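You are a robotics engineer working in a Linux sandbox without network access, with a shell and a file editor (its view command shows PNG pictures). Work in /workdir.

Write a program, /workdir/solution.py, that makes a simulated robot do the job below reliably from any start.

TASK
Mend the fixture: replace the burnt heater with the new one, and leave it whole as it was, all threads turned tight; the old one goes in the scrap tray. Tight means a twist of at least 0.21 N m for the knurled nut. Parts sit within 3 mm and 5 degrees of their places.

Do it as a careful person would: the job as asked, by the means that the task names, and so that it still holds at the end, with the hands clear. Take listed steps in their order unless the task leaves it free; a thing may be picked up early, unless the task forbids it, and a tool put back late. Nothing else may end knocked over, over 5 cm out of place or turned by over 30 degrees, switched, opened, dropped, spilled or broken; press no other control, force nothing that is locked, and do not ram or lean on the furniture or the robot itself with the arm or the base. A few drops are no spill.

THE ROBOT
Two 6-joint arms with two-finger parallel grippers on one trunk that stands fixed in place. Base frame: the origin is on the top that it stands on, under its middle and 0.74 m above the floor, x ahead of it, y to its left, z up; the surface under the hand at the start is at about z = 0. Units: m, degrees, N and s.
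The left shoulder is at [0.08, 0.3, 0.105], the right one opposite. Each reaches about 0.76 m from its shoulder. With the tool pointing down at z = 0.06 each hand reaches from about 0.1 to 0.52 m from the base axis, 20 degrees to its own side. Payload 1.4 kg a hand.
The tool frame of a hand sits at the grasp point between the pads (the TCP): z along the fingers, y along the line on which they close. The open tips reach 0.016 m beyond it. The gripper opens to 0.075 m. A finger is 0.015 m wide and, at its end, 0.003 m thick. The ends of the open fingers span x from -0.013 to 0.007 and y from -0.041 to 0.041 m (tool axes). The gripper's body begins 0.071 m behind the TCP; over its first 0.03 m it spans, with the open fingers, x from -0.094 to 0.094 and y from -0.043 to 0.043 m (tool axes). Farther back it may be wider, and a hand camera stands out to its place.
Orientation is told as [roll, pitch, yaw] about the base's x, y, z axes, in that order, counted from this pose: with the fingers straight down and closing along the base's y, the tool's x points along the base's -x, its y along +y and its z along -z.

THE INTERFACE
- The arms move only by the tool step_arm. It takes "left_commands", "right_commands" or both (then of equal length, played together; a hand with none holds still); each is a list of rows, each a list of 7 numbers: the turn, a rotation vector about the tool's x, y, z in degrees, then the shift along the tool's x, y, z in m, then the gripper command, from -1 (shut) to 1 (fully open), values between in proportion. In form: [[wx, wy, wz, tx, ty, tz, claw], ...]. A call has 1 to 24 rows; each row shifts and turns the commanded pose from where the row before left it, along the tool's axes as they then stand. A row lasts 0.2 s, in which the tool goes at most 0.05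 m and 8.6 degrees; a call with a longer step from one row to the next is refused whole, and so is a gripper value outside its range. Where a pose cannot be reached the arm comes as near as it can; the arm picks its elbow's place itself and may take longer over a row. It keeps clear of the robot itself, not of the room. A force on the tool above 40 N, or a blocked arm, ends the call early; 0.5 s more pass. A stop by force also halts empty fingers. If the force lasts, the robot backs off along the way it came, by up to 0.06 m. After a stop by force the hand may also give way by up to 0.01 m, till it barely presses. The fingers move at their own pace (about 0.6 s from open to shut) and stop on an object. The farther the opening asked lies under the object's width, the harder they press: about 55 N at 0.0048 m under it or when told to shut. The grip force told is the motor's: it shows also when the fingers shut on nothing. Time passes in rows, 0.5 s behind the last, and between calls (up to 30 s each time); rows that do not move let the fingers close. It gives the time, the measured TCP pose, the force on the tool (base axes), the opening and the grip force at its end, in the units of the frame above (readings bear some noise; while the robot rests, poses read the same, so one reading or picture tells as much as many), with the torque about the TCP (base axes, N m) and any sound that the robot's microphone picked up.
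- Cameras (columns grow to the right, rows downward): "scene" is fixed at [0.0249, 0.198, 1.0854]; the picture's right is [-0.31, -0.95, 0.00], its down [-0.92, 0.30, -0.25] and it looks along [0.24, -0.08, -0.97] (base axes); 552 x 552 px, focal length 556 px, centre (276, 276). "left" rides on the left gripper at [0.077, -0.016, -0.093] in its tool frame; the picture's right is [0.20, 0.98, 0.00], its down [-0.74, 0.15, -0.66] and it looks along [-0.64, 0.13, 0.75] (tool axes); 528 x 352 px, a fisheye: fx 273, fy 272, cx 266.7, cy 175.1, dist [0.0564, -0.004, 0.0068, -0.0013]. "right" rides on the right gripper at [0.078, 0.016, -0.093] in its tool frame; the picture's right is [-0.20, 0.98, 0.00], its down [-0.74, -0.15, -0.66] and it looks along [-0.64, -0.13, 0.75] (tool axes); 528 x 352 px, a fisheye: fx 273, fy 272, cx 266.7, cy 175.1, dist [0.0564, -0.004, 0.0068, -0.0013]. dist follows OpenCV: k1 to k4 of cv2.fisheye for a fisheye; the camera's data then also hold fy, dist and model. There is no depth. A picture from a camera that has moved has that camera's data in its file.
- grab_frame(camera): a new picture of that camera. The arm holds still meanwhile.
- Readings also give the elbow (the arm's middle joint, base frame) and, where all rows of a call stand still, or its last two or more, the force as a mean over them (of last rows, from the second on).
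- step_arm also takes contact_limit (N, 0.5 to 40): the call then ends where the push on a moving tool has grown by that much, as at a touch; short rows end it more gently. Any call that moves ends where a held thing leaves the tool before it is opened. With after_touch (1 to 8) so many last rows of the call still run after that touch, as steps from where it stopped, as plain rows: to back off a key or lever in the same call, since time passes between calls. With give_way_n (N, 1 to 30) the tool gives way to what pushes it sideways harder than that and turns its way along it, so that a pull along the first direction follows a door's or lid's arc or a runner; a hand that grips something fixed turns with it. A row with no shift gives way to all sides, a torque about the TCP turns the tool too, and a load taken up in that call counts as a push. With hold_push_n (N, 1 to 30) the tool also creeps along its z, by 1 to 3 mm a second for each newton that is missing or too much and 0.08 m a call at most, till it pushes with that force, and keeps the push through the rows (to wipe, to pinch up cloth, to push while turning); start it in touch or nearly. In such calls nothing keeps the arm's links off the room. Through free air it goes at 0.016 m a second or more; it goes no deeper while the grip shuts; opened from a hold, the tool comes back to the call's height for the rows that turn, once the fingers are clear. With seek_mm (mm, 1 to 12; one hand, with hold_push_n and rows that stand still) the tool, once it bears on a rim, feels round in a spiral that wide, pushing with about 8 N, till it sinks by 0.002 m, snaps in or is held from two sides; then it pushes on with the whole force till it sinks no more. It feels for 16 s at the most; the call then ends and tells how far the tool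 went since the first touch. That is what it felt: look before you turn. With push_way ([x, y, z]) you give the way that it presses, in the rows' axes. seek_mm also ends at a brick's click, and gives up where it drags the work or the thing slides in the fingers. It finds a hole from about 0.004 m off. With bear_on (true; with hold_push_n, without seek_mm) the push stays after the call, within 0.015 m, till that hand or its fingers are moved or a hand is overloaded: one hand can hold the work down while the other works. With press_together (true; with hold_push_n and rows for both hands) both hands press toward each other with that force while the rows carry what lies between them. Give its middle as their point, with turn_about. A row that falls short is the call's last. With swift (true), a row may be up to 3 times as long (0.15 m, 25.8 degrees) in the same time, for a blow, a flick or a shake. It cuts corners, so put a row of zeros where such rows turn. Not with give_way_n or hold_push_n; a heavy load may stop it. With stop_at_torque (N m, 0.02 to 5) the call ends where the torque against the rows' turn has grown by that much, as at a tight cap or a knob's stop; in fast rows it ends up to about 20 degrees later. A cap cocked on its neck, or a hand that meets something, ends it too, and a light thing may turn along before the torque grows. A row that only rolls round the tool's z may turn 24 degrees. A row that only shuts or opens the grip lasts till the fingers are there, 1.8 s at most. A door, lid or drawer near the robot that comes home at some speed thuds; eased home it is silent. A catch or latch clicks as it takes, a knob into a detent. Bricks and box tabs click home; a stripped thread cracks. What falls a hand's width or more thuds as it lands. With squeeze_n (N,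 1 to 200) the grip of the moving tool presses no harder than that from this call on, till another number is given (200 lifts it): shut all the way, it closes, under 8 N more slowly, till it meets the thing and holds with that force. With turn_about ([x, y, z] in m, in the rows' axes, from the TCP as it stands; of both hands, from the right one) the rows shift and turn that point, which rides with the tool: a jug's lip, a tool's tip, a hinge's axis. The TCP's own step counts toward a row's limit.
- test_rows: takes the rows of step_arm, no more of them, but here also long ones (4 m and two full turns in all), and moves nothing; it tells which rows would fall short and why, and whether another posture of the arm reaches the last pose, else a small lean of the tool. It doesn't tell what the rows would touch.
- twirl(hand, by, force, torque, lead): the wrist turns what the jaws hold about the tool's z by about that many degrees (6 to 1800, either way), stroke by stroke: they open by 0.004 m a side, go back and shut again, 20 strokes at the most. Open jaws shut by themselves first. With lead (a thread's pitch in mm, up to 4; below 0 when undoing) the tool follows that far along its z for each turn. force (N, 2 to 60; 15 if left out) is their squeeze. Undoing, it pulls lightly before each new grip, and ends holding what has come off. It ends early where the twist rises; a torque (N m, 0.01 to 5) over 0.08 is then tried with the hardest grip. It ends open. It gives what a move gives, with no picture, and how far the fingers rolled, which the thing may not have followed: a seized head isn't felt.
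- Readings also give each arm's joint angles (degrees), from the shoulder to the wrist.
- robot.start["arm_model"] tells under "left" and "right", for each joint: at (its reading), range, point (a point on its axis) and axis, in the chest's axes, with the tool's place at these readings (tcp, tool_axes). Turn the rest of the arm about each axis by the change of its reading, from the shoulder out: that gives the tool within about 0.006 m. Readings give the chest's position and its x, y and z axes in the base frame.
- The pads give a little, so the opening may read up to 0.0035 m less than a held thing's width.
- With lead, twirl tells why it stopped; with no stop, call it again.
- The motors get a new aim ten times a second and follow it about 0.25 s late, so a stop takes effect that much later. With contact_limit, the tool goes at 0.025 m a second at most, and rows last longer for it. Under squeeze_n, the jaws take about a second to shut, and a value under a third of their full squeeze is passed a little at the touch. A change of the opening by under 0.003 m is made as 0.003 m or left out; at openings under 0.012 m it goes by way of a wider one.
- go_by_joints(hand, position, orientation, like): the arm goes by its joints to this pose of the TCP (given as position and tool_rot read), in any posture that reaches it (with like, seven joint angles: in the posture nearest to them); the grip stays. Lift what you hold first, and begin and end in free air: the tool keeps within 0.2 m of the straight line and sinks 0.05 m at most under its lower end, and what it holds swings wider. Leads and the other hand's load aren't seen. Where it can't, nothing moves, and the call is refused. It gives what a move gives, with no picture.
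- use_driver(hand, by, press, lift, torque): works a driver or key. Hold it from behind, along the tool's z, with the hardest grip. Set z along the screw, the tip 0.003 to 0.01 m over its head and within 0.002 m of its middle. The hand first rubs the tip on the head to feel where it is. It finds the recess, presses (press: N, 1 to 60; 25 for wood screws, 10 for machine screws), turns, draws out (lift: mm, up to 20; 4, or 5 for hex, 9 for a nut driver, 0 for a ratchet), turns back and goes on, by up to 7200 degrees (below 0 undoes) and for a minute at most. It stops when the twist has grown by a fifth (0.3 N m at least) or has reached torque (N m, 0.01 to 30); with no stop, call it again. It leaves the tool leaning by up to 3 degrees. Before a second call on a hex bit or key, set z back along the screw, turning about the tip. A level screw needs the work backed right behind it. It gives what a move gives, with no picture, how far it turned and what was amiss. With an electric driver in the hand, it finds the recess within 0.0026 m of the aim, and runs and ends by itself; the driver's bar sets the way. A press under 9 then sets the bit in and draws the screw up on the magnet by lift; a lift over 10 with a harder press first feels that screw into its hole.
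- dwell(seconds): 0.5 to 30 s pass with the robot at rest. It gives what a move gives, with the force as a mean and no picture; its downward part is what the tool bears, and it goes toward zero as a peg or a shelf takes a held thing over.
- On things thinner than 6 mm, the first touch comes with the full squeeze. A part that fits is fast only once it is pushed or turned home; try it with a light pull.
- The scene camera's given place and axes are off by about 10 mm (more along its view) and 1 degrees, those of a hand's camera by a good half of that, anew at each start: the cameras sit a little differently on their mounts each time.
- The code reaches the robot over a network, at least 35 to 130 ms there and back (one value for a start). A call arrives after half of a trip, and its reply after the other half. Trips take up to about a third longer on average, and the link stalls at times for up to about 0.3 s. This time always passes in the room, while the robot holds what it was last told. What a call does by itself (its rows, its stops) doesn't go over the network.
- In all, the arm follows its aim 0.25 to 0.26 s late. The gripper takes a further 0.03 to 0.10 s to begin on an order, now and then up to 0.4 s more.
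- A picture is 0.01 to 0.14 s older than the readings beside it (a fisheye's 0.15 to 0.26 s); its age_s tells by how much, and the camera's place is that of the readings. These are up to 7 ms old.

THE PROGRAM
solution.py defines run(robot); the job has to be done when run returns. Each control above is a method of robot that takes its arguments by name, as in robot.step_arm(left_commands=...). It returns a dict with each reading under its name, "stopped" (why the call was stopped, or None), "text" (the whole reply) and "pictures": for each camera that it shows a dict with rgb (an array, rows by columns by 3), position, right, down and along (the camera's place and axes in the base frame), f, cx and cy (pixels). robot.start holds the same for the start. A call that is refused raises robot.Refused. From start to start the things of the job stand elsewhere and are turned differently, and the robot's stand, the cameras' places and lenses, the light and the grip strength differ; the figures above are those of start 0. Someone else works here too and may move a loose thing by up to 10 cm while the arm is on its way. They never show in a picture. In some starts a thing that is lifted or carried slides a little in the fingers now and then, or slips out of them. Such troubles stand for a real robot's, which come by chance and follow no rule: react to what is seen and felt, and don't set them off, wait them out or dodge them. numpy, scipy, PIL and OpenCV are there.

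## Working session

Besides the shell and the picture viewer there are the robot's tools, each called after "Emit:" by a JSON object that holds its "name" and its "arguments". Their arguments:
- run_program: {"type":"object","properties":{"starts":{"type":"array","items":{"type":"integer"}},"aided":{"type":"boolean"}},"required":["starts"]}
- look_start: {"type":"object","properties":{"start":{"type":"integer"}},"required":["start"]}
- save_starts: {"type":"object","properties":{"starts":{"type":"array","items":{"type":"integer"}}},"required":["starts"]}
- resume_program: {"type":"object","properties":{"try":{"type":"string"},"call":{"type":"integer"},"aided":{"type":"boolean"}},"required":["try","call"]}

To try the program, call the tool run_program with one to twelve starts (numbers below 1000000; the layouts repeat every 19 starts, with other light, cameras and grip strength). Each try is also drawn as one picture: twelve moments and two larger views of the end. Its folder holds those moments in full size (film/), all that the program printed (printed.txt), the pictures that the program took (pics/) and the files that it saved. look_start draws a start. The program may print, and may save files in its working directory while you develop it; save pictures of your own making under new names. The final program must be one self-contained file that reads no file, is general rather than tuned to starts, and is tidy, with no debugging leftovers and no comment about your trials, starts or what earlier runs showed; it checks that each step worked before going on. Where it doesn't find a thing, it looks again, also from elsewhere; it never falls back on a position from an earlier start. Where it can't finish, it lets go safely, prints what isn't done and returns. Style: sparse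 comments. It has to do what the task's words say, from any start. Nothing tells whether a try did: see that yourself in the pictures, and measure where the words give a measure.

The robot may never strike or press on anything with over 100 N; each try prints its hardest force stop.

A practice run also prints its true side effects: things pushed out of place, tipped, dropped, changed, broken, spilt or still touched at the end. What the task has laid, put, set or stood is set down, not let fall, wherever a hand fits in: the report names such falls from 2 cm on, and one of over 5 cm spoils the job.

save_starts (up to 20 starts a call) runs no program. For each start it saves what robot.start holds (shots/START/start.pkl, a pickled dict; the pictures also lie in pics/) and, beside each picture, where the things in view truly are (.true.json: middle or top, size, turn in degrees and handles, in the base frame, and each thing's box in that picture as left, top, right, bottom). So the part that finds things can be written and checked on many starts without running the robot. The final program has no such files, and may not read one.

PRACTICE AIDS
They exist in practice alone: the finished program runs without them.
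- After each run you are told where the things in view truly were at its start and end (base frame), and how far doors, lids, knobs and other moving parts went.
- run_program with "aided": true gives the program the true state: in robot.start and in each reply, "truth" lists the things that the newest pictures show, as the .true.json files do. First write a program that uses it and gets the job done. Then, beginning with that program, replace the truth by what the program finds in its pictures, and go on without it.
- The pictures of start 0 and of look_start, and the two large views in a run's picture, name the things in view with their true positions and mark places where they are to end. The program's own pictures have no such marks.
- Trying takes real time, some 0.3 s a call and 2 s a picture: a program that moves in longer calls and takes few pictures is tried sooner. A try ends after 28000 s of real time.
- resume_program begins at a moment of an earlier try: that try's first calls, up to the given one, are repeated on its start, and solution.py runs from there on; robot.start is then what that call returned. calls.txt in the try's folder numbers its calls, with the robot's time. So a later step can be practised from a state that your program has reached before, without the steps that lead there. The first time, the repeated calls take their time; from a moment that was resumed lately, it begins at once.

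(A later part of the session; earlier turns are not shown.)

Emit:
{"name": "run_program", "arguments": {"starts": [0,3,5,8,12,18], "aided": true}}

```text
start 0: the program ran to its end; ended at 845 s after 489 calls; force stops 0; side effects: none; picture: runs/012_start0/film.png
truly, at the start (base frame, m): new heater middle [0.244, -0.161, 0.014], turned -27.0 degrees; sample heat sink middle [0.35, 0.15, 0.059], turned -90.0 degrees; load bar middle [0.35, 0.15, 0.079], turned -90.0 degrees; knurled nut middle [0.35, 0.23, 0.097], turned -90.0 degrees; knurled nut middle [0.35, 0.07, 0.097], turned -90.0 degrees; mend scrap top [0.214, -0.025, 0.004], turned 80.0 degrees; fixture leaflet middle [0.57, 0.286, 0.133], turned -94.0 degrees; wipe carton middle [0.615, -0.29, 0.055], turned -94.0 degrees; scrap tray middle [0.214, -0.025, 0.014], turned 80.0 degrees; solder spool middle [0.64, 0.64, 0.02], turned -70.0 degrees
truly, at the end (base frame, m): new heater middle [0.327, -0.055, 0.014], turned 1.0 degrees; sample heat sink middle [0.26, 0.485, 0.014], turned 30.0 degrees; load bar middle [0.27, 0.387, 0.006], turned 31.0 degrees; knurled nut middle [0.225, 0.137, 0.012], turned -125.0 degrees; burnt heater middle [0.215, -0.027, 0.018], turned 170.0 degrees; mend scrap top [0.214, -0.025, 0.004], turned 80.0 degrees; scrap tray middle [0.214, -0.025, 0.014], turned 80.0 degrees; fixture leaflet middle [0.57, 0.286, 0.133], turned -94.0 degrees; wipe carton middle [0.615, -0.29, 0.055], turned -94.0 degrees
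  0. ] [-0. -0.  0.] at [  45.8  336.  1092.7]
447 780s SET DOWN new heater [320. -60.   0.] 90
    451 hold 0.79/80 [ 0.9 -0.3 28.5] [ 0.6 -0.   0.2]
    451 r fixture seen 0.66/282 d [-0.4  0.1  0.1] [ 0.   0.1 -0. ] at [-201.9   21.5   57. ]
    452 settled in 0 [-1.1  0.3  0.6] [-0.1  0.2  0.3]
    453 contact move err [-1.1  0.3  3.8] [ 0.1 -0.   0.2] z 28.3
453 793s LET GO new heater
    458 r fixture seen 0.66/292 d [-0.3  0.  -0.6] [ 0.   0.1 -0. ] at [-203.1   23.5   63.5]
    458 r new heater seen 0.63/91 d [-0.  -0.4  0.2] [ 0.   0.  -0.1] at [ 0.3 -1.2 63.7]
458 798s TAKE new heater right
    461 r fixture seen 0.65/349 d [-0.2 -0.2  0.3] [-0.1  0.   0. ] at [-203.7   23.3  157.5]
    461 r new heater seen 0.59/60 d [-0.2 -0.1 -0. ] [ 0.  -0.  -0.4] at [ -0.4  -1.5 157.5]
    463 r fixture seen 0.66/275 d [ 0.1 -0.3  0.2] [-0.1 -0.  -0.1] at [-203.7   24.2   56.9]
    463 r new heater seen 0.63/94 d [0.1 0.3 0.4] [0.1 0.  0.2] at [-0.2 -0.4 57.2]
    466 settled in 2 [ 0.5 -0.3  0.8] [-0.1 -0.4 -0. ]
    468 r fixture seen 0.74/189 d [-0.3  0.6 -0.1] [ 0.2  0.  -0. ] at [-203.7   27.6   27. ]
    468 r new heater seen 0.64/110 d [-0.3  0.2  0.2] [0.1 0.  0.5] at [-0.3  2.9 27.2]
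    472 settled in 4 [-0.5  0.7 -0.2] [ 0.1 -0.2  0.3]
    475 contact move err [-0.9 -0.6 -3.7] [-0.4  0.4 -0. ] z 36.4
    477 hold 0.72/78 [-0.6  0.1 27.2] [-0.1 -0.3 -0.1]
    477 r fixture seen 0.71/231 d [-0.   0.1 -0.6] [-0.   0.1 -0. ] at [-203.    26.4   43.1]
    478 s fixture seen 0.74/213 d [-0.2  0.1 -0. ] [-0. -0.  0.] at [  45.6  336.1 1092.7]
478 825s SET DOWN new heater [320. -60.   0.] 90
    482 hold 0.76/78 [-0.9 -0.2 27.4] [ 0.3 -0.1  0.1]
    482 r fixture seen 0.65/270 d [ 0.1 -0.3  0.7] [-0.1 -0.1 -0. ] at [-203.2   22.3   55.2]
    483 settled in 0 [ 0.4 -0.5  0.6] [-0.  -0.2 -0.1]
    484 contact move err [ 0.7 -0.2  4.7] [-0.1 -0.  -0. ] z 28.2
484 838s LET GO new heater
    489 r fixture seen 0.65/288 d [-0.7  0.1 -0.6] [ 0.1  0.2 -0. ] at [-203.9   23.3   63.2]
    489 r new heater seen 0.62/91 d [ 0.6 -0.5  0.3] [ 0.   0.  -0.1] at [ 0.7  0.2 63.5]
Traceback (most recent call last):
  File "solution.py", line 1389, in run
    work(job, name)
    ~~~~^^^^^^^^^^^
  File "solution.py", line 1398, in work
    job.step(part, home)
    ~~~~~~~~^^^^^^^^^^^^
  File "solution.py", line 1283, in step
    raise Trouble(f"the {part.name} doesn't get to the {home}")
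<run_path>.Trouble: the new heater doesn't get to the seat
calls 489 sim 844.3 real 599

start 3: the program ran to its end; ended at 779 s after 429 calls; force stops 0; side effects: mend nut1 is still touched; picture: runs/012_start3/film.png
truly, at the start (base frame, m): new heater middle [0.344, -0.393, 0.014], turned 176.0 degrees; sample heat sink middle [0.35, -0.25, 0.059], turned -90.0 degrees; load bar middle [0.35, -0.25, 0.079], turned -90.0 degrees; knurled nut middle [0.35, -0.17, 0.097], turned -90.0 degrees; knurled nut middle [0.35, -0.33, 0.097], turned -90.0 degrees; mend scrap top [0.318, -0.509, 0.004], turned 89.0 degrees; fixture leaflet middle [0.581, -0.164, 0.133], turned -85.0 degrees; scrap tray middle [0.318, -0.509, 0.014], turned 89.0 degrees; solder spool middle [0.64, 0.24, 0.02], turned -70.0 degrees
truly, at the end (base frame, m): sample heat sink middle [0.35, -0.251, 0.06], turned -90.0 degrees; load bar middle [0.35, -0.251, 0.079], turned -90.0 degrees; knurled nut middle [0.347, -0.064, 0.012], turned -119.0 degrees; knurled nut middle [0.35, -0.33, 0.104], turned 3.0 degrees; burnt heater middle [0.317, -0.51, 0.018], turned -91.0 degrees; mend scrap top [0.318, -0.509, 0.004], turned 89.0 degrees; scrap tray middle [0.318, -0.509, 0.014], turned 89.0 degrees; solder spool middle [0.64, 0.24, 0.02], turned -70.0 degrees; fixture leaflet middle [0.581, -0.164, 0.133], turned -85.0 degrees
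.83/97 d [ 0.4 -0.4 -0.8] [-0. -0. -0.] at [  1.3   1.1 125.8]
    390 settled in 4 [1.6 0.8 1.1] [ 0.7 -0.2 -0.1]
    391 hold 0.81/145 [-0.9 -0.2 18.6] [ 0.3 -0.   0. ]
    391 r fixture seen 0.72/125 d [ 0.1 -0.4 -0.4] [ 0.1 -0.1  0. ] at [  0.4  -2.6 118.7]
    395 settled in 4 [-0.   0.2  1.2] [ 0.9 -0.5 -0.3]
    396 contact move err [-1.5 -1.8  5.6] [ 0.1 -0.  -0.2] z 113.9
    399 contact move err [-0.2  0.3  2.7] [ 0.3 -0.2 -0.1] z 91.0
399 734s LET GO load bar
STEP 8 nut seat
403 740s TAKE nut right
    406 r fixture seen 0.58/511 d [0.4 0.3 0.9] [-0.1 -0.1 -0.1] at [ 99.9 120.9 159.1]
    406 r nut seen 0.73/41 d [ 0.2 -0.4  0. ] [ 0. -0. -0.] at [  0.5  -0.7 159.1]
    408 r fixture seen 0.56/352 d [ 0.2 -0.4  0.4] [-0.  -0.2 -0.1] at [ 99.5 122.3  51.4]
    408 r nut seen 0.66/71 d [-0.3  0.4  0. ] [0.  0.  0.1] at [-0.8  0.7 51.5]
    409 settled in 0 [-0.9 -0.1 -0.8] [0.  0.  0.2]
    411 r fixture seen 0.56/312 d [0.1 0.3 0.2] [ 0.1 -0.   0.1] at [ 99.9 121.8  21.9]
    411 r nut seen 0.54/89 d [-0.1  0.1 -0.1] [-0.  -0.   0.3] at [-0.3  0.6 21.8]
    411 settled in 0 [-0.6  0.1 -0.2] [0.1 0.  0.4]
    414 contact move err [-0.8 -0.7  0.1] [-0.2  0.1 -0. ] z 33.6
    416 hold 0.53/71 [ 0.3 -0.1 21.1] [-0.   0.8 -0. ]
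    416 r fixture seen 0.56/412 d [-0.2  0.3 -0.1] [ 0.2 -0.  -0. ] at [ 99.2 122.7  43.7]
416 758s INSERT nut
    419 hold 0.56/72 [ 0.2 -0.2 21.4] [-0.1  0.3 -0. ]
    419 r fixture seen 0.61/306 d [ 0.4 -0.5  0.2] [-0.1 -0.1 -0. ] at [-79.5  -0.2 156.3]
    421 hold 0.46/72 [ 0.3 -0.2 21.2] [-0.2 -0.2 -0. ]
    421 r fixture seen 0.61/313 d [ 0.   0.  -0.6] [0.1 0.  0.1] at [-79.8   0.4 132.3]
    426 settled in 4 [-0.   0.2 -2. ] [-0.1  0.6 -0.7]
    427 hold 0.48/72 [ 0.3 -0.2 21.2] [-0.1 -0.1 -0. ]
    427 r fixture seen 0.62/299 d [-0.2 -0.   0.3] [-0. -0. -0.] at [-79.9  -0.  118.9]
    428 settled in 1 [-0.1 -0.   0.7] [0.  0.3 0.1]
    429 contact move err [ 0.5 -0.   2.9] [0.  0.  0.1] z 113.7
Traceback (most recent call last):
  File "solution.py", line 1389, in run
    work(job, name)
    ~~~~^^^^^^^^^^^
  File "solution.py", line 1398, in work
    job.step(part, home)
    ~~~~~~~~^^^^^^^^^^^^
  File "solution.py", line 1274, in step
    if self.bring(part, home):
       ~~~~~~~~~~^^^^^^^^^^^^
  File "solution.py", line 1263, in bring
    self.screw_on(arm, part)
    ~~~~~~~~~~~~~^^^^^^^^^^^
  File "solution.py", line 1250, in screw_on
    raise Trouble("todo")
<run_path>.Trouble: todo
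calls 429 sim 778.9 real 577

start 5: the program ran to its end; ended at 793 s after 473 calls; force stops 0; side effects: mend nut1 is still touched; picture: runs/012_start5/film.png
truly, at the start (base frame, m): new heater middle [0.167, 0.074, 0.014], turned -157.0 degrees; sample heat sink middle [0.35, 0.05, 0.059], turned -90.0 degrees; load bar middle [0.35, 0.05, 0.079], turned -90.0 degrees; knurled nut middle [0.35, 0.13, 0.097], turned -90.0 degrees; knurled nut middle [0.35, -0.03, 0.097], turned -90.0 degrees; mend scrap top [0.375, -0.143, 0.004], turned 33.0 degrees; fixture leaflet middle [0.553, 0.211, 0.133], turned -85.0 degrees; scrap tray middle [0.375, -0.143, 0.014], turned 33.0 degrees; wipe carton middle [0.615, -0.39, 0.055], turned -94.0 degrees
truly, at the end (base frame, m): sample heat sink middle [0.35, 0.05, 0.06], turned -90.0 degrees; load bar middle [0.35, 0.049, 0.079], turned -90.0 degrees; knurled nut middle [0.35, -0.03, 0.104], turned 1.0 degrees; burnt heater middle [0.373, -0.144, 0.018], turned -57.0 degrees; mend scrap top [0.375, -0.143, 0.004], turned 33.0 degrees; scrap tray middle [0.375, -0.143, 0.014], turned 33.0 degrees; fixture leaflet middle [0.553, 0.211, 0.133], turned -85.0 degrees
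 0.89/92 d [-0.   0.3  0.2] [ 0.1  0.  -0. ] at [ -1.   -0.4 125.4]
    429 settled in 4 [-0.9  0.8  0.5] [ 0.2  0.1 -0.1]
    430 hold 0.67/109 [-1.2 -0.  17.6] [0. 0. 0.]
    430 l fixture seen 0.88/97 d [ 0.4 -0.4 -0. ] [-0. -0. -0.] at [  0.5   0.9 118. ]
    434 settled in 4 [-1.4  1.9  0.8] [ 0.7 -0.1  0. ]
    435 contact move err [ 1.1 -0.8  3.3] [-0.1 -0.2  0. ] z 110.6
    436 contact move err [ 0.9 -0.5  4.6] [-0.4 -0.1  0.1] z 91.9
436 737s LET GO load bar
STEP 8 nut seat
440 743s TAKE nut right
    444 r fixture seen 0.68/99 d [ 0.8 -0.5  0.5] [-0.1 -0.3 -0.1] at [-231.4  102.8  160.3]
    444 r nut seen 0.79/38 d [ 0.3 -1.3  0. ] [-0.  -0.   0.1] at [  1.1  -1.5 160.4]
    446 r fixture NOT SEEN 0.83/12 d [0. 0. 0.] [0. 0. 0.] at [-231.6  105.4   52.1]
    446 r nut seen 0.74/62 d [-0.4  0.7  0.5] [ 0.  -0.   0.2] at [-1.6  0.4 52.6]
    448 settled in 1 [ 0.2  0.2 -0.5] [-0.2 -0.3  0.2]
    450 r fixture NOT SEEN 0.77/13 d [0. 0. 0.] [0. 0. 0.] at [-231.1  104.4   21.6]
    450 r nut seen 0.63/78 d [-0.1  0.1  0.1] [-0.  -0.1  0.3] at [-0.5  0.4 21.8]
    452 settled in 2 [ 0.3 -0.   0.9] [ 0.3 -0.6 -0. ]
    455 contact move err [-0.5 -0.3 -0.7] [-0.2  0.3 -0. ] z 34.2
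    457 hold 0.58/63 [ 0.8 -0.  22.9] [ 0.   1.3 -0. ]
    457 r fixture NOT SEEN 0.77/26 d [0. 0. 0.] [0. 0. 0.] at [-231.4  104.1   43.2]
457 767s INSERT nut
    460 hold 0.69/63 [ 0.7 -0.1 23.1] [0.  0.4 0. ]
    460 r fixture seen 0.66/409 d [-0.3  1.4 -0.1] [ 0.1  0.1 -0.2] at [-79.4   1.7 157.6]
    462 hold 0.61/63 [ 0.9 -0.1 23. ] [ 0.   0.2 -0. ]
    462 r fixture seen 0.65/426 d [ 0.2 -0.2 -0. ] [-0.1 -0.  -0. ] at [-79.    1.4 132.5]
    467 settled in 4 [-0.  -0.1  2. ] [ 0.4 -0.2 -0.1]
    468 hold 0.59/63 [ 0.8 -0.1 23. ] [ 0.  -0.1 -0. ]
    468 r fixture seen 0.62/416 d [0.1 0.8 0. ] [0.1 0.  0. ] at [-80.    1.  124.5]
    472 settled in 4 [-0.   0.  -0.3] [-0.   0.1 -0.7]
    473 contact move err [-0.8  0.   2.6] [0.5 0.  0.6] z 115.4
Traceback (most recent call last):
  File "solution.py", line 1389, in run
    work(job, name)
    ~~~~^^^^^^^^^^^
  File "solution.py", line 1398, in work
    job.step(part, home)
    ~~~~~~~~^^^^^^^^^^^^
  File "solution.py", line 1274, in step
    if self.bring(part, home):
       ~~~~~~~~~~^^^^^^^^^^^^
  File "solution.py", line 1263, in bring
    self.screw_on(arm, part)
    ~~~~~~~~~~~~~^^^^^^^^^^^
  File "solution.py", line 1250, in screw_on
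    raise Trouble("todo")
<run_path>.Trouble: todo
calls 473 sim 792.6 real 571

start 8: the program ran to its end; ended at 750 s after 419 calls; force stops 0; side effects: mend nut1 is still touched; picture: runs/012_start8/film.png
truly, at the start (base frame, m): new heater middle [0.363, -0.48, 0.014], turned 65.0 degrees; sample heat sink middle [0.35, -0.2, 0.059], turned -90.0 degrees; load bar middle [0.35, -0.2, 0.079], turned -90.0 degrees; knurled nut middle [0.35, -0.12, 0.097], turned -90.0 degrees; knurled nut middle [0.35, -0.28, 0.097], turned -90.0 degrees; burnt heater middle [0.35, -0.2, 0.032], turned -90.0 degrees; mend scrap top [0.228, -0.352, 0.004], turned -172.0 degrees; scrap tray middle [0.228, -0.352, 0.014], turned -172.0 degrees; solder spool middle [0.64, 0.29, 0.02], turned -70.0 degrees; fixture leaflet middle [0.54, -0.052, 0.133], turned -78.0 degrees; wipe carton middle [0.615, -0.64, 0.055], turned -94.0 degrees
truly, at the end (base frame, m): new heater middle [0.35, -0.2, 0.032], turned 91.0 degrees; sample heat sink middle [0.35, -0.2, 0.06], turned -90.0 degrees; load bar middle [0.35, -0.201, 0.079], turned -90.0 degrees; knurled nut middle [0.211, -0.156, 0.012], turned -64.0 degrees; knurled nut middle [0.35, -0.28, 0.104], turned 23.0 degrees; burnt heater middle [0.225, -0.351, 0.018], turned -83.0 degrees; mend scrap top [0.228, -0.352, 0.004], turned -172.0 degrees; scrap tray middle [0.228, -0.352, 0.014], turned -172.0 degrees; solder spool middle [0.64, 0.29, 0.02], turned -70.0 degrees; fixture leaflet middle [0.54, -0.052, 0.133], turned -78.0 degrees
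s LET GO load bar
STEP 8 nut seat
383 694s TAKE nut right
    386 r fixture seen 0.60/119 d [-0.4 -0.3 -0.4] [-0.1  0.   0.3] at [-197.3  -20.1  160.7]
    386 r nut seen 0.62/38 d [-0.2 -1.4  0.3] [-0.  -0.  -0.1] at [  0.1  -2.5 160.9]
    388 r fixture seen 0.48/204 d [-0.   0.2 -0.7] [-0.   0.2  0. ] at [-195.   -21.1   50.9]
    388 r nut NOT SEEN 0.03/63 d [0. 0. 0.] [0. 0. 0.] at [ 0.4  0.  50.9]
    388 r search nut (array([ 350.3, -439.9]), -14)
nut: the nut wasn't where expected
390 706s TAKE nut right
    392 r fixture NOT SEEN 0.57/13 d [0. 0. 0.] [0. 0. 0.] at [-245.9    1.5  160.3]
    392 r nut seen 0.67/38 d [0.4 0.2 0.2] [-0.  -0.1  0.2] at [ -0.4  -0.3 160.5]
    394 r fixture NOT SEEN 0.67/37 d [0. 0. 0.] [0. 0. 0.] at [-245.8    0.8   52.8]
    394 r nut seen 0.67/63 d [-0.2  0.1  0.9] [-0.  -0.1  0.7] at [-0.   0.1 53.7]
    395 settled in 0 [-0.   0.1  1.7] [-0.2 -0.4  0.4]
    397 r fixture NOT SEEN 0.65/35 d [0. 0. 0.] [0. 0. 0.] at [-245.6    0.3   22.4]
    397 r nut seen 0.59/77 d [-0.5  0.1  0. ] [-0.  -0.1 -0.3] at [-0.5  0.6 22.5]
    400 settled in 3 [-0.   0.  -1.3] [-0.1 -0.3 -0.3]
    403 contact move err [-0.6  0.2 -1.5] [ 0.2  0.3 -0. ] z 31.3
    405 hold 0.54/57 [-0.  -0.1 20.2] [0.1 0.5 0. ]
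    405 r fixture NOT SEEN 0.63/39 d [0. 0. 0.] [0. 0. 0.] at [-245.7    1.3   39.4]
405 726s INSERT nut
    408 hold 0.51/59 [-0.  -0.2 20.3] [-0.   0.2  0. ]
    408 r fixture seen 0.57/255 d [ 0.7 -0.5  0.1] [-0.3 -0.3 -0.2] at [-78.6  -0.1 159.8]
    410 hold 0.53/59 [ 0.2 -0.2 20.1] [-0.   0.2  0. ]
    410 r fixture seen 0.57/249 d [-0.1  0.   0.2] [-0.1  0.   0.1] at [-80.5  -0.2 131.5]
    415 settled in 4 [-0.4 -0.7  0.5] [ 0.1 -0.3 -0.6]
    416 hold 0.49/59 [ 0.2 -0.2 20. ] [-0.  0. -0.]
    416 r fixture seen 0.60/231 d [-0.3  0.  -0.1] [-0.1  0.   0. ] at [-81.2   0.6 120.1]
    418 settled in 2 [-0.1 -0.   0.1] [ 0.3 -0.3  0.2]
    419 contact move err [-0.1  0.5  2.3] [ 0.2  0.  -0.2] z 111.9
Traceback (most recent call last):
  File "solution.py", line 1389, in run
    work(job, name)
    ~~~~^^^^^^^^^^^
  File "solution.py", line 1398, in work
    job.step(part, home)
    ~~~~~~~~^^^^^^^^^^^^
  File "solution.py", line 1274, in step
    if self.bring(part, home):
       ~~~~~~~~~~^^^^^^^^^^^^
  File "solution.py", line 1263, in bring
    self.screw_on(arm, part)
    ~~~~~~~~~~~~~^^^^^^^^^^^
  File "solution.py", line 1250, in screw_on
    raise Trouble("todo")
<run_path>.Trouble: todo
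calls 419 sim 749.8 real 554

start 12: the program ran to its end; ended at 823 s after 492 calls; force stops 0; side effects: mend nut1 is still touched; picture: runs/012_start12/film.png
truly, at the start (base frame, m): new heater middle [0.108, -0.047, 0.014], turned 0.0 degrees; sample heat sink middle [0.35, 0.05, 0.059], turned -90.0 degrees; load bar middle [0.35, 0.05, 0.079], turned -90.0 degrees; knurled nut middle [0.35, 0.13, 0.097], turned -90.0 degrees; knurled nut middle [0.35, -0.03, 0.097], turned -90.0 degrees; mend scrap top [0.4, -0.205, 0.004], turned -90.0 degrees; scrap tray middle [0.4, -0.205, 0.014], turned -90.0 degrees; fixture leaflet middle [0.582, 0.155, 0.133], turned -92.0 degrees; wipe carton middle [0.615, -0.39, 0.055], turned -94.0 degrees; solder spool middle [0.64, 0.54, 0.02], turned -70.0 degrees
truly, at the end (base frame, m): sample heat sink middle [0.35, 0.05, 0.06], turned -90.0 degrees; load bar middle [0.35, 0.049, 0.079], turned -90.0 degrees; knurled nut middle [0.355, 0.244, 0.012], turned -76.0 degrees; knurled nut middle [0.35, -0.03, 0.104], turned -1.0 degrees; burnt heater middle [0.398, -0.205, 0.018], turned -179.0 degrees; mend scrap top [0.4, -0.205, 0.004], turned -90.0 degrees; scrap tray middle [0.4, -0.205, 0.014], turned -90.0 degrees; fixture leaflet middle [0.582, 0.155, 0.133], turned -92.0 degrees
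] [-0.1 -0.   0. ] at [ -0.4  -0.3 126.3]
    444 settled in 4 [-0.3  0.  -0. ] [-0.2  0.1 -0.1]
    445 hold 0.78/152 [ 1.6  0.1 16.9] [-0.1 -0.1  0. ]
    445 l fixture seen 0.85/114 d [ 0.7 -0.1 -0.4] [ 0.1 -0.2  0. ] at [ -2.2   0.4 116.2]
    449 settled in 4 [-0.4  0.7 -0.3] [ 0.  -0.2 -0. ]
    450 contact move err [0.2 0.2 0.9] [ 0.1 -0.1 -0.1] z 107.5
    451 contact move err [-0.2  0.4  4. ] [-0.1 -0.1 -0.1] z 90.5
451 761s LET GO load bar
STEP 8 nut seat
455 767s TAKE nut right
    459 r fixture seen 0.61/199 d [ 1.3 -0.6 -0.1] [-0.1 -0.3 -0.2] at [-195.    82.9  161.1]
    459 r nut seen 0.81/40 d [0.4 0.4 0. ] [-0.  0. -0.] at [ -1.6   3.3 161.1]
    461 r fixture seen 0.61/112 d [ 0.2  0.4 -0.2] [ 0.2 -0.  -0.1] at [-196.6   79.6   52.2]
    461 r nut seen 0.69/71 d [-0.3 -0.2  0.1] [-0.   0.  -0.1] at [-0.5 -0.5 52.3]
    465 settled in 3 [-0.7  0.4 -0.9] [-0.   0.1 -0.3]
    467 r fixture NOT SEEN 0.64/59 d [0. 0. 0.] [0. 0. 0.] at [-194.7   80.7   22.3]
    467 r nut seen 0.53/87 d [ 0.3 -0.2  0.2] [-0.  -0.1  0.5] at [ 0.3  1.4 22.5]
    471 settled in 4 [-0.5  0.8  0.3] [ 0.1 -0.3  0.3]
    474 contact move err [ 0.4  0.6 -0.9] [-0.1  0.1 -0. ] z 33.6
    476 hold 0.45/70 [-0.2  0.1 22.5] [-0.1  1.2 -0. ]
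    476 r fixture seen 0.60/102 d [-0.3 -0.5 -0. ] [ 0.  -0.  -0.1] at [-194.8   79.8   42.7]
476 798s INSERT nut
    479 hold 0.49/71 [-0.3  0.  22.7] [-0.1  0.3 -0. ]
    479 r fixture seen 0.61/440 d [0.  1.1 0.1] [ 0.1  0.1 -0.1] at [-80.    1.2 158. ]
    481 hold 0.47/71 [-0.3 -0.  22.7] [-0.   0.3 -0. ]
    481 r fixture seen 0.59/464 d [-0.1 -0.1 -0.4] [ 0.2 -0.1 -0.1] at [-80.2   2.2 131.3]
    486 settled in 4 [-0.7  0.  -0.2] [ 1.2 -0.5 -0.6]
    487 hold 0.44/71 [-0.2 -0.  22.7] [-0.  -0.1 -0. ]
    487 r fixture seen 0.61/448 d [ 0.3 -0.4  0. ] [-0.  -0.   0.1] at [-80.4  -0.5 122.4]
    491 settled in 4 [-0.3 -0.3  0.4] [ 1.2 -0.3  0.3]
    492 contact move err [0.5 0.7 3.3] [ 0.3 -0.4  0.3] z 115.7
Traceback (most recent call last):
  File "solution.py", line 1389, in run
    work(job, name)
    ~~~~^^^^^^^^^^^
  File "solution.py", line 1398, in work
    job.step(part, home)
    ~~~~~~~~^^^^^^^^^^^^
  File "solution.py", line 1274, in step
    if self.bring(part, home):
       ~~~~~~~~~~^^^^^^^^^^^^
  File "solution.py", line 1263, in bring
    self.screw_on(arm, part)
    ~~~~~~~~~~~~~^^^^^^^^^^^
  File "solution.py", line 1250, in screw_on
    raise Trouble("todo")
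<run_path>.Trouble: todo
calls 492 sim 822.6 real 590

start 18: the program ran to its end; ended at 710 s after 406 calls; force stops 0; side effects: mend nut1 is still touched; picture: runs/012_start18/film.png
truly, at the start (base frame, m): new heater middle [0.402, -0.381, 0.014], turned -102.0 degrees; sample heat sink middle [0.318, -0.035, 0.059], turned -45.0 degrees; load bar middle [0.318, -0.035, 0.079], turned -45.0 degrees; knurled nut middle [0.262, 0.021, 0.097], turned -45.0 degrees; knurled nut middle [0.375, -0.092, 0.097], turned -45.0 degrees; burnt heater middle [0.318, -0.035, 0.032], turned -45.0 degrees; mend scrap top [0.406, -0.211, 0.004], turned 90.0 degrees; scrap tray middle [0.406, -0.211, 0.014], turned 90.0 degrees; fixture leaflet middle [0.479, 0.142, 0.133], turned -43.0 degrees; wipe carton middle [0.817, -0.159, 0.055], turned -49.0 degrees
truly, at the end (base frame, m): sample heat sink middle [0.318, -0.035, 0.06], turned -45.0 degrees; load bar middle [0.317, -0.036, 0.079], turned -45.0 degrees; knurled nut middle [0.218, -0.131, 0.012], turned -56.0 degrees; knurled nut middle [0.375, -0.092, 0.104], turned 55.0 degrees; burnt heater middle [0.405, -0.211, 0.018], turned -89.0 degrees; mend scrap top [0.406, -0.211, 0.004], turned 90.0 degrees; scrap tray middle [0.406, -0.211, 0.014], turned 90.0 degrees; fixture leaflet middle [0.479, 0.142, 0.133], turned -43.0 degrees
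.1  0.1 -0.4] [0.1 0.1 0. ] at [  1.2  -0.1 129.6]
    361 settled in 4 [-0.6  0.  -0.2] [ 0.2 -0.2 -0. ]
    362 hold 0.71/146 [ 0.2 -0.1 20.3] [-0.  0. -0.]
    362 r fixture seen 0.80/114 d [ 0.4 -0.2 -0.3] [-0.   0.   0.1] at [  1.    1.  120.2]
    366 settled in 4 [-1.4  0.1 -1.3] [-0.  -0.1 -0.1]
    367 contact move err [-2.2 -1.   5.3] [-0.1  0.1 -0.1] z 115.4
    369 contact move err [-0.5  0.1  2.9] [ 0.1  0.1 -0.1] z 93.0
369 652s LET GO load bar
STEP 8 nut seat
373 658s TAKE nut right
    376 r fixture seen 0.60/435 d [-0.1 -0.  -0. ] [0.1 0.  0.1] at [-90.3 146.  161.3]
    376 r nut seen 0.75/41 d [-0.3 -0.   0. ] [-0.  0.  0.] at [ -0.7  -2.1 161.3]
    378 r fixture seen 0.62/246 d [-0.5 -0.2  0.5] [-0.   0.1 -0. ] at [-86.8 144.1  52.9]
    378 r nut seen 0.70/71 d [ 0.2 -0.2 -0.1] [ 0.  -0.  -0.4] at [ 0.4  1.5 52.9]
    380 settled in 1 [-0.7 -0.  -0. ] [-0.1 -0.1  0.1]
    382 r fixture seen 0.64/178 d [-0.1  0.6 -0.1] [0.1 0.  0.1] at [-87.8 145.6  22.5]
    382 r nut seen 0.56/88 d [ 0.6  0.5 -0.2] [ 0.  -0.   0.3] at [-0.2  0.7 22.3]
    384 settled in 2 [ 0.4  0.4 -0.1] [ 0.2 -0.5 -0.3]
    387 contact move err [-1.7 -0.7 -1.5] [-0.2  0.4 -0. ] z 32.3
    389 hold 0.50/65 [ 1.  -0.  21.4] [-0.   1.2  0. ]
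    389 r fixture seen 0.57/285 d [0.  0.3 0.1] [ 0.1  0.  -0.1] at [-86.7 148.4  41.4]
389 680s INSERT nut
    392 hold 0.63/66 [ 1.2 -0.1 21.3] [ 0.   0.3 -0. ]
    392 r fixture seen 0.67/287 d [-1.  -0.8 -0.1] [-0.1 -0.  -0.2] at [-77.2  -1.5 158.1]
    394 hold 0.59/67 [ 1.2 -0.  21.3] [-0.  -0.1  0. ]
    394 r fixture seen 0.68/315 d [ 0.2 -0.3 -0.9] [ 0.1 -0.1  0.1] at [-78.5   0.4 131.6]
    399 settled in 4 [0.9 0.3 2. ] [ 0.1 -0.5  0.1]
    400 hold 0.56/67 [ 1.3 -0.  21.1] [-0.  0.  0.]
    400 r fixture seen 0.68/301 d [ 0.2  0.2 -0.8] [ 0.2 -0.1  0. ] at [-79.5  -0.2 123.3]
    404 settled in 4 [-0.7 -0.1  0.3] [-0.   0.2 -0.5]
    405 contact move err [-1.6 -0.8  5.3] [ 0.4 -0.3 -0.1] z 116.1
Traceback (most recent call last):
  File "solution.py", line 1389, in run
    work(job, name)
    ~~~~^^^^^^^^^^^
  File "solution.py", line 1398, in work
    job.step(part, home)
    ~~~~~~~~^^^^^^^^^^^^
  File "solution.py", line 1274, in step
    if self.bring(part, home):
       ~~~~~~~~~~^^^^^^^^^^^^
  File "solution.py", line 1263, in bring
    self.screw_on(arm, part)
    ~~~~~~~~~~~~~^^^^^^^^^^^
  File "solution.py", line 1250, in screw_on
    raise Trouble("todo")
<run_path>.Trouble: todo
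calls 406 sim 709.7 real 530
```

```bash
cd /workdir && ls runs | tail -8 && ls runs/012_start3 && cut -c1-150 runs/012_start3/printed.txt | sed -n '1,50p'; echo ...; grep -n -A70 'STEP 5' runs/012_start3/printed.txt | cut -c1-150 | grep -v 'fixture seen' | head -100
```

```text
008_start0
009_start0
012_start0
012_start12
012_start18
012_start3
012_start5
012_start8
calls.txt
ck_0_17.bin
ck_1_100.bin
ck_2_180.bin
ck_3_214.bin
ck_4_245.bin
ck_5_276.bin
ck_6_326.bin
ck_7_363.bin
ck_8_403.bin
film
film.png
log.pkl
pics
printed.txt
solution.py
    1 s search fixture (array([ 340.7, -260.1]), 91)
    1 s search tray (array([ 317.1, -524.3]), 90)
    1 s search new heater (array([ 340. , -407.4]), 85)
    11 mount True 0.75 [-5.8  0.8 10.6  0.   0.2 -0.5]
    13 r fixture seen 0.59/575 d [-14.1   7.    1.7] [ 4.  -1.1 -2.2] at [-20.6  45.7 162.2]
    15 r fixture seen 0.58/574 d [-1.6  2.4 -1.3] [ 0.2  0.1 -0.1] at [ -6.3  32.4 158.8]
    17 r fixture seen 0.61/549 d [0.2 1.1 0.2] [ 0.3 -0.2  0.3] at [ -4.1  33.2 161.6]
STEP 0 nut table
17 25s TAKE nut right
    19 r fixture seen 0.57/593 d [ 1.1 -1.4  0.6] [-0.  -0.1 -0.1] at [-79.3  -3.9 159.5]
    21 r fixture seen 0.57/625 d [-0.1 -0.2 -0.6] [ 0.1 -0.   0. ] at [-80.7  -2.1 136.9]
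    25 settled in 3 [-0.8  0.1  0.4] [ 0.2  0.1 -0. ]
    27 r fixture seen 0.57/671 d [-0.1 -0.6  0.8] [-0.1 -0.   0.1] at [-80.4  -0.3 107. ]
    27 settled in 0 [ 0.3 -0.4  0. ] [ 0.1 -0.2  0.1]
    29 r fixture seen 0.49/404 d [ 0.6 -0.9  0.4] [ 0.1 -0.2 -0. ] at [-80.1  -1.8 107.8]
    33 settled in 4 [ 1.4 -0.3  2.7] [-0.7 -0.7 -0.3]
    35 rolled to 113.3 lag -1.17 [-1.4 -0.4  3.4] Tz -0.08 gap 0.0287
    37 settled in 0 [-0.6 -0.1 -2.1] [-0.1  0.   0.1]
    39 rolled to 112.5 lag -1.77 [-1.4  0.3 -0.8] Tz -0.09 gap 0.0284
    41 settled in 0 [-0.1  0.5  0.6] [0.1 0.2 0.1]
    43 rolled to 112.5 lag -1.86 [-0.9 -0.6  1.1] Tz -0.11 gap 0.0284
    46 r fixture seen 0.43/392 d [0.4 0.4 0.3] [ 0.2 -0.2 -0.1] at [-79.8  -0.2 108.6]
    46 settled in 0 [ 0.2  0.3 -0.8] [ 0.1  0.1 -0.3]
    48 rolled to 112.2 lag -2.35 [-1.1 -0.5  0.4] Tz -0.07 gap 0.0287
    50 settled in 0 [ 1.  -0.3  0.8] [ 0.1 -0.1  0.1]
    52 rolled to 112.4 lag -2.13 [-1.4 -0.3  0.7] Tz -0.07 gap 0.0287
    54 settled in 0 [-0.3  0.8  0.2] [ 0.   0.  -0.1]
    56 rolled to 112.6 lag -1.89 [-1.2 -0.7  0.7] Tz -0.09 gap 0.0287
    57 contact move err [-0.6  0.5 -7.5] [0.1 0.3 0.9] z 112.1
    61 r fixture seen 0.45/379 d [0.2 0.3 0.4] [ 0.1 -0.1 -0.1] at [-79.6   0.2 111.6]
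    61 settled in 0 [-0.2  0.4  0.6] [-0.1 -0.1  0.1]
    63 rolled to 112.9 lag -1.63 [-1.3 -0.4  1.5] Tz -0.09 gap 0.0287
    64 contact move err [-0.5  0.1 -7.3] [0.2 0.2 0.4] z 113.2
    67 settled in 0 [0.5 0.5 0.8] [-0.1  0.1 -0. ]
    69 rolled to 112.8 lag -1.66 [-1.1 -1.   1.3] Tz -0.09 gap 0.029
    70 contact move err [-0.4  0.3 -7.7] [0.1 0.3 0.8] z 112.6
    73 settled in 0 [-0.1  0.7 -0.2] [0.2 0.1 0.1]
    75 rolled to 113.2 lag -1.34 [-1.1 -1.2  0.3] Tz -0.11 gap 0.029
    76 contact move err [-0.6 -0.3 -7.4] [0.2 0.3 0.7] z 111.8
    80 r fixture seen 0.45/382 d [ 0.1  0.5 -0.1] [ 0.1 -0.2 -0.1] at [-80.    0.6 109.9]
    80 settled in 0 [-0.6  0.  -1.1] [ 0.1  0.3 -0.3]
    82 rolled to 113.1 lag -1.13 [-1.4  0.3 -0.7] Tz -0.05 gap 0.0287
    83 contact move err [-1.  -0.2 -1.6] [-0.   0.4  0.6] z 116.7
    84 contact move err [-0.9 -0.4  0.3] [-0.   0.1  0.2] z 139.7
    86 hold 0.55/74 [ 0.4 -0.2 17.5] [-0.1  0.6 -0. ]
    86 r fixture seen 0.65/277 d [ 0.8 -0.5  0.2] [-0.3 -0.2  0.1] at [-79.4   2.9 147.8]
    87 s fixture seen 0.49/337 d [-0.7 -0.6 -1.2] [ 0.1 -0.1 -0.1] at [-493.7  248.7  859. ]
87 181s SET DOWN nut [ 210. -150.    0.] 60
    91 hold 0.54/74 [ 0.7 -0.1 17.1] [-0.2  0.3 -0. ]
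    91 r fixture seen 0.59/434 d [-1.  -3.3 -0.3] [ 0.4 -0.2  0.2] at [ 96.5 120.3  47.2]
...
163:STEP 5 new heater seat
164-276 528s TAKE new heater right
166-    279 r new heater seen 0.62/56 d [-1.   0.3 -0.1] [ 0.  -0.  -1.5] at [ -2.1  -0.7 161.6]
168-    281 r new heater seen 0.69/96 d [ 1.8 -0.2  0.1] [-0.   0.  -0.1] at [-0.   0.3 56.5]
169-    282 settled in 0 [-0.2 -0.1 -1.8] [-0.1 -0.  -0.1]
171-    284 r new heater seen 0.68/114 d [ 0.4 -0.   0.3] [-0.   0.1  0.1] at [ 0.8 -0.5 28.2]
172-    286 settled in 2 [0.2 0.5 0.1] [-0.8  0.1 -0.3]
173-    289 contact move err [-2.3  1.1 -1.9] [0.3 0.5 0. ] z 38.3
174-    291 hold 0.77/91 [ 0.8 -0.3 26.9] [ 0.   1.8 -0. ]
176-291 552s INSERT new heater
177-    294 hold 0.73/91 [ 0.4 -0.4 28.2] [-0.   0.7 -0.1]
179-    296 hold 0.74/91 [ 0.9  0.  27.8] [-0.1  0.3  0.1]
181-    301 settled in 4 [ 0.3  0.4 -0.5] [ 0.4 -0.1  0.2]
182-    302 hold 0.74/91 [ 0.9 -0.  27.7] [ 0. -0.  0.]
184-    306 settled in 4 [-2.8 -0.2 -0.5] [ 0.2  0.6 -0.3]
185-    307 contact move err [-1.5 -0.6  5.9] [-0.1  0.3 -0.2] z 53.6
186-    310 contact move err [ 0.9 -1.1  1. ] [-0.1 -0.  -0.3] z 62.7
187-    312 hold 0.75/91 [ 0.8  0.1 27.8] [ 0.1 -0.  -0. ]
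189-    317 settled in 4 [-1.6 -0.5  0.4] [-0.2  0.5  0.6]
190-    318 hold 0.76/91 [ 0.8  0.1 27.9] [0.  0.  0.1]
192-    320 settled in 2 [ 0.2 -0.   0.6] [-0.1 -0.1 -0.1]
193-    321 contact move err [-0.   0.4  1.3] [ 0.1 -0.2  0.2] z 49.2
194-    322 contact move err [-0.3  0.3  2.8] [ 0.1 -0.1  0.2] z 44.7
195-322 606s LET GO new heater
196-STEP 6 heat sink seat
197-326 612s TAKE heat sink right
198-    329 r fixture NOT SEEN 0.00/0 d [0. 0. 0.] [0. 0. 0.] at [-215.6  153.9  160.5]
199-    329 r heat sink seen 0.60/105 d [-0.8 -0.3 -0.2] [ 0.   0.  -0.1] at [ -2.   -1.1 160.3]
200-    331 r fixture NOT SEEN 0.00/0 d [0. 0. 0.] [0. 0. 0.] at [-218.5  152.6   53.8]
201-    331 r heat sink seen 0.57/192 d [-0.   0.9  0.2] [0.2 0.2 0.1] at [ 0.9  0.9 54.1]
202-    334 settled in 2 [ 0.5 -0.7  0.8] [-0.3 -0.4 -0.1]
203-    336 r fixture NOT SEEN 0.00/0 d [0. 0. 0.] [0. 0. 0.] at [-216.3  152.7   25.2]
204-    336 r heat sink seen 0.46/224 d [-0.3  0.5  0.2] [ 0.1  0.3 -0.3] at [-0.9  0.9 25.4]
205-    337 settled in 1 [ 0.4 -0.2 -0.5] [ 0.1  0.1 -0.3]
206-    340 contact move err [ 0.7 -0.5 -1.5] [ 0.2  0.1 -0. ] z 34.9
207-    342 hold 0.44/226 [-0.   0.5 24.7] [ 0.4 -0.5 -0.3]
208-    342 r fixture NOT SEEN 0.00/0 d [0. 0. 0.] [0. 0. 0.] at [-217.7  152.2   43.3]
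209-342 637s INSERT heat sink
210-    346 hold 0.37/229 [-0.   0.5 24.7] [0. 0. 0.]
211-    346 r fixture NOT SEEN 0.81/58 d [0. 0. 0.] [0. 0. 0.] at [  0.9   0.5 159.5]
212-    348 hold 0.34/226 [-0.   0.5 24.7] [0. 0. 0.]
214-    353 settled in 4 [-0.3 -0.4 -0.4] [-0.  -0.5 -0. ]
215-    354 hold 0.35/227 [-0.   0.5 24.7] [0. 0. 0.]
217-    357 settled in 3 [ 0.1 -0.1 -0. ] [-0.  -0.6  0.1]
218-    358 contact move err [-0.1 -0.5 -0.1] [ 0.3 -0.1  0. ] z 76.1
219-    359 contact move err [-0.3 -0.5  4.6] [ 0.2  0.2 -0.1] z 71.3
220-359 668s LET GO heat sink
221-STEP 7 load bar seat
222-363 674s TAKE load bar right
224-    366 r load bar seen 0.83/124 d [ 0.8 -0.3 -0.2] [-0.  0.  0.] at [  2.9  -2.5 157.7]
226-    368 r load bar seen 0.79/199 d [-0.8  0.5  0.1] [ 0.   0.  -0.1] at [-1.5  0.6 48.7]
227-    373 settled in 4 [-0.5 -0.7 -1.6] [ 0.1 -0.3  0.4]
229-    375 r load bar seen 0.74/223 d [ 0.5  0.2 -0.2] [-0.   0.  -0.1] at [ 0.2 -0.3 18.9]
230-    375 settled in 0 [ 0.4 -0.1  0.4] [ 0.  -0.1 -0.1]
231-    378 contact move err [-0.1  0.1 -2.1] [-0.2  0.1 -0. ] z 28.7
232-    380 hold 0.68/143 [-0.  -0.1 18.2] [0.6 0.4 0. ]
```

```bash
cd /workdir && for s in 0 3 5 8 12 18; do echo == $s; grep -E '^(STEP|[a-z]+.*: |  !|  ~)|SET DOWN|search|mount' runs/012_start$s/printed.txt | cut -c1-110 | head -32 | tr '\n' ';' | sed 's/  */ /g'; echo; done
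```

```text
== 0
 1 s search fixture (array([360.3, 149.8]), 89); 1 s search tray (array([218. , -24.7]), 79); 1 s search new heater (array([ 247.3, -162.6]), 63); 11 mount True 0.83 [ 6.2 0.7 0.9 -0.2 0.1 -0.1];STEP 0 nut table;97 192s SET DOWN nut [220. 130. 0.] -75;STEP 1 nut table;190 386s SET DOWN nut [340. 330. 0.] -0;STEP 2 load bar table;218 430s SET DOWN load bar [270. 380. 0.] -150;STEP 3 heat sink table;248 477s SET DOWN heat sink [260. 480. 0.] -150;STEP 4 burnt heater tray;281 532s SET DOWN burnt heater [206.7 -31.2 4. ] -11;STEP 5 new heater seat; 303 mount True 0.88 [10.1 3.2 -0.4 0.4 -0.5 0. ];324 597s SET DOWN new heater [320. -60. 0.] 90;354 640s SET DOWN new heater [320. -60. 0.] 165;387 690s SET DOWN new heater [320. -60. 0.] 165;415 731s SET DOWN new heater [320. -60. 0.] 90;447 780s SET DOWN new heater [320. -60. 0.] 90;478 825s SET DOWN new heater [320. -60. 0.] 90;
== 3
 1 s search fixture (array([ 340.7, -260.1]), 91); 1 s search tray (array([ 317.1, -524.3]), 90); 1 s search new heater (array([ 340. , -407.4]), 85); 11 mount True 0.75 [-5.8 0.8 10.6 0. 0.2 -0.5];STEP 0 nut table;87 181s SET DOWN nut [ 210. -150. 0.] 60;STEP 1 nut table;170 358s SET DOWN nut [330. -60. 0.] 0;STEP 2 load bar table;202 409s SET DOWN load bar [160. -90. 0.] 45;STEP 3 heat sink table;233 456s SET DOWN heat sink [ 180. -470. 0.] -90;STEP 4 burnt heater tray;266 512s SET DOWN burnt heater [ 303.3 -507.9 4. ] 89;STEP 5 new heater seat;STEP 6 heat sink seat;STEP 7 load bar seat;STEP 8 nut seat;
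== 5
 1 s search fixture (array([340.9, 41.9]), 89); 1 s search tray (array([ 366.8, -156.1]), 32); 1 s search new heater (array([162.3, 64.7]), 22); 11 mount True 0.79 [-8.6 4.1 8.4 0.2 0.2 0.3];STEP 0 nut table; 28 mount True 0.74 [-6.6 0.4 -8.8 -0. -0.2 0.1];120 216s SET DOWN nut [ 240. -180. 0.] 30;STEP 1 nut table;198 379s SET DOWN nut [320. 240. 0.] 0;STEP 2 load bar table;230 425s SET DOWN load bar [300. 320. 0.] 180;STEP 3 heat sink table;259 468s SET DOWN heat sink [310. 420. 0.] -165;STEP 4 burnt heater tray;291 516s SET DOWN burnt heater [220. 10. 0.] 150;322 565s SET DOWN burnt heater [ 367.6 -142.2 4. ] 122;STEP 5 new heater seat;STEP 6 heat sink seat;STEP 7 load bar seat;STEP 8 nut seat;
== 8
 1 s search fixture (array([ 350.9, -167.7]), 91); 1 s search tray NONE; 1 s search new heater NONE; 11 mount True 0.73 [ 5. -2.2 -10.1 -0.5 -0.4 -0.6]; 18 s search tray NONE; 18 s search new heater (array([ 363.4, -470.2]), 63); 20 r search tray (array([ 226.1, -344.6]), 7);STEP 0 nut table;83 169s SET DOWN nut [ 370. -390. 0.] -15;STEP 1 nut table;160 340s SET DOWN nut [ 210. -150. 0.] 60;STEP 2 load bar table;186 378s SET DOWN load bar [ 290. -520. 0.] -45;STEP 3 heat sink table;216 427s SET DOWN heat sink [ 220. -580. 0.] -45;STEP 4 burnt heater tray;250 482s SET DOWN burnt heater [ 227.4 -347.4 4. ] 98;STEP 5 new heater seat;STEP 6 heat sink seat;STEP 7 load bar seat;STEP 8 nut seat; 388 r search nut (array([ 350.3, -439.9]), -14);nut: the nut wasn't where expected;
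== 12
 1 s search fixture (array([345.7, 46.9]), 89); 1 s search tray (array([ 395.1, -207.5]), 89); 1 s search new heater (array([103.7, -46.5]), 88); 11 mount True 0.86 [ 7.8 2.3 -6.2 -0.1 0. 0.3];STEP 0 nut table; 28 mount True 0.83 [-0.1 2.7 12. -0. -0.2 -0.4];111 204s SET DOWN nut [ 280. -140. 0.] 45;STEP 1 nut table;200 385s SET DOWN nut [360. 250. 0.] -15;STEP 2 load bar table;230 429s SET DOWN load bar [220. 130. 0.] 105;STEP 3 heat sink table;257 466s SET DOWN heat sink [280. 320. 0.] -165;STEP 4 burnt heater tray;283 504s SET DOWN burnt heater [210. -30. 0.] 45;316 556s SET DOWN burnt heater [ 409.1 -198.8 4. ] 1;STEP 5 new heater seat; 332 l search new heater (array([ 70.8, -117.7]), 86);new heater: the new heater wasn't where expected;STEP 6 heat sink seat;STEP 7 load bar seat;STEP 8 nut seat;
== 18
 1 s search fixture (array([315. , -40.5]), 135); 1 s search tray (array([ 405.8, -217.4]), 90); 1 s search new heater (array([ 401.2, -386.8]), 76); 11 mount True 0.80 [-2.7 0.7 8.3 -0.7 -1.2 -0.5];STEP 0 nut table;87 172s SET DOWN nut [ 270. -200. 0.] 30;STEP 1 nut table;163 333s SET DOWN nut [ 210. -130. 0.] 45;STEP 2 load bar table;191 376s SET DOWN load bar [130. -70. 0.] 90;STEP 3 heat sink table;220 416s SET DOWN heat sink [ 290. -310. 0.] -60;STEP 4 burnt heater tray;253 470s SET DOWN burnt heater [ 398.4 -211.6 4. ] 91;STEP 5 new heater seat;STEP 6 heat sink seat;STEP 7 load bar seat;STEP 8 nut seat;
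```

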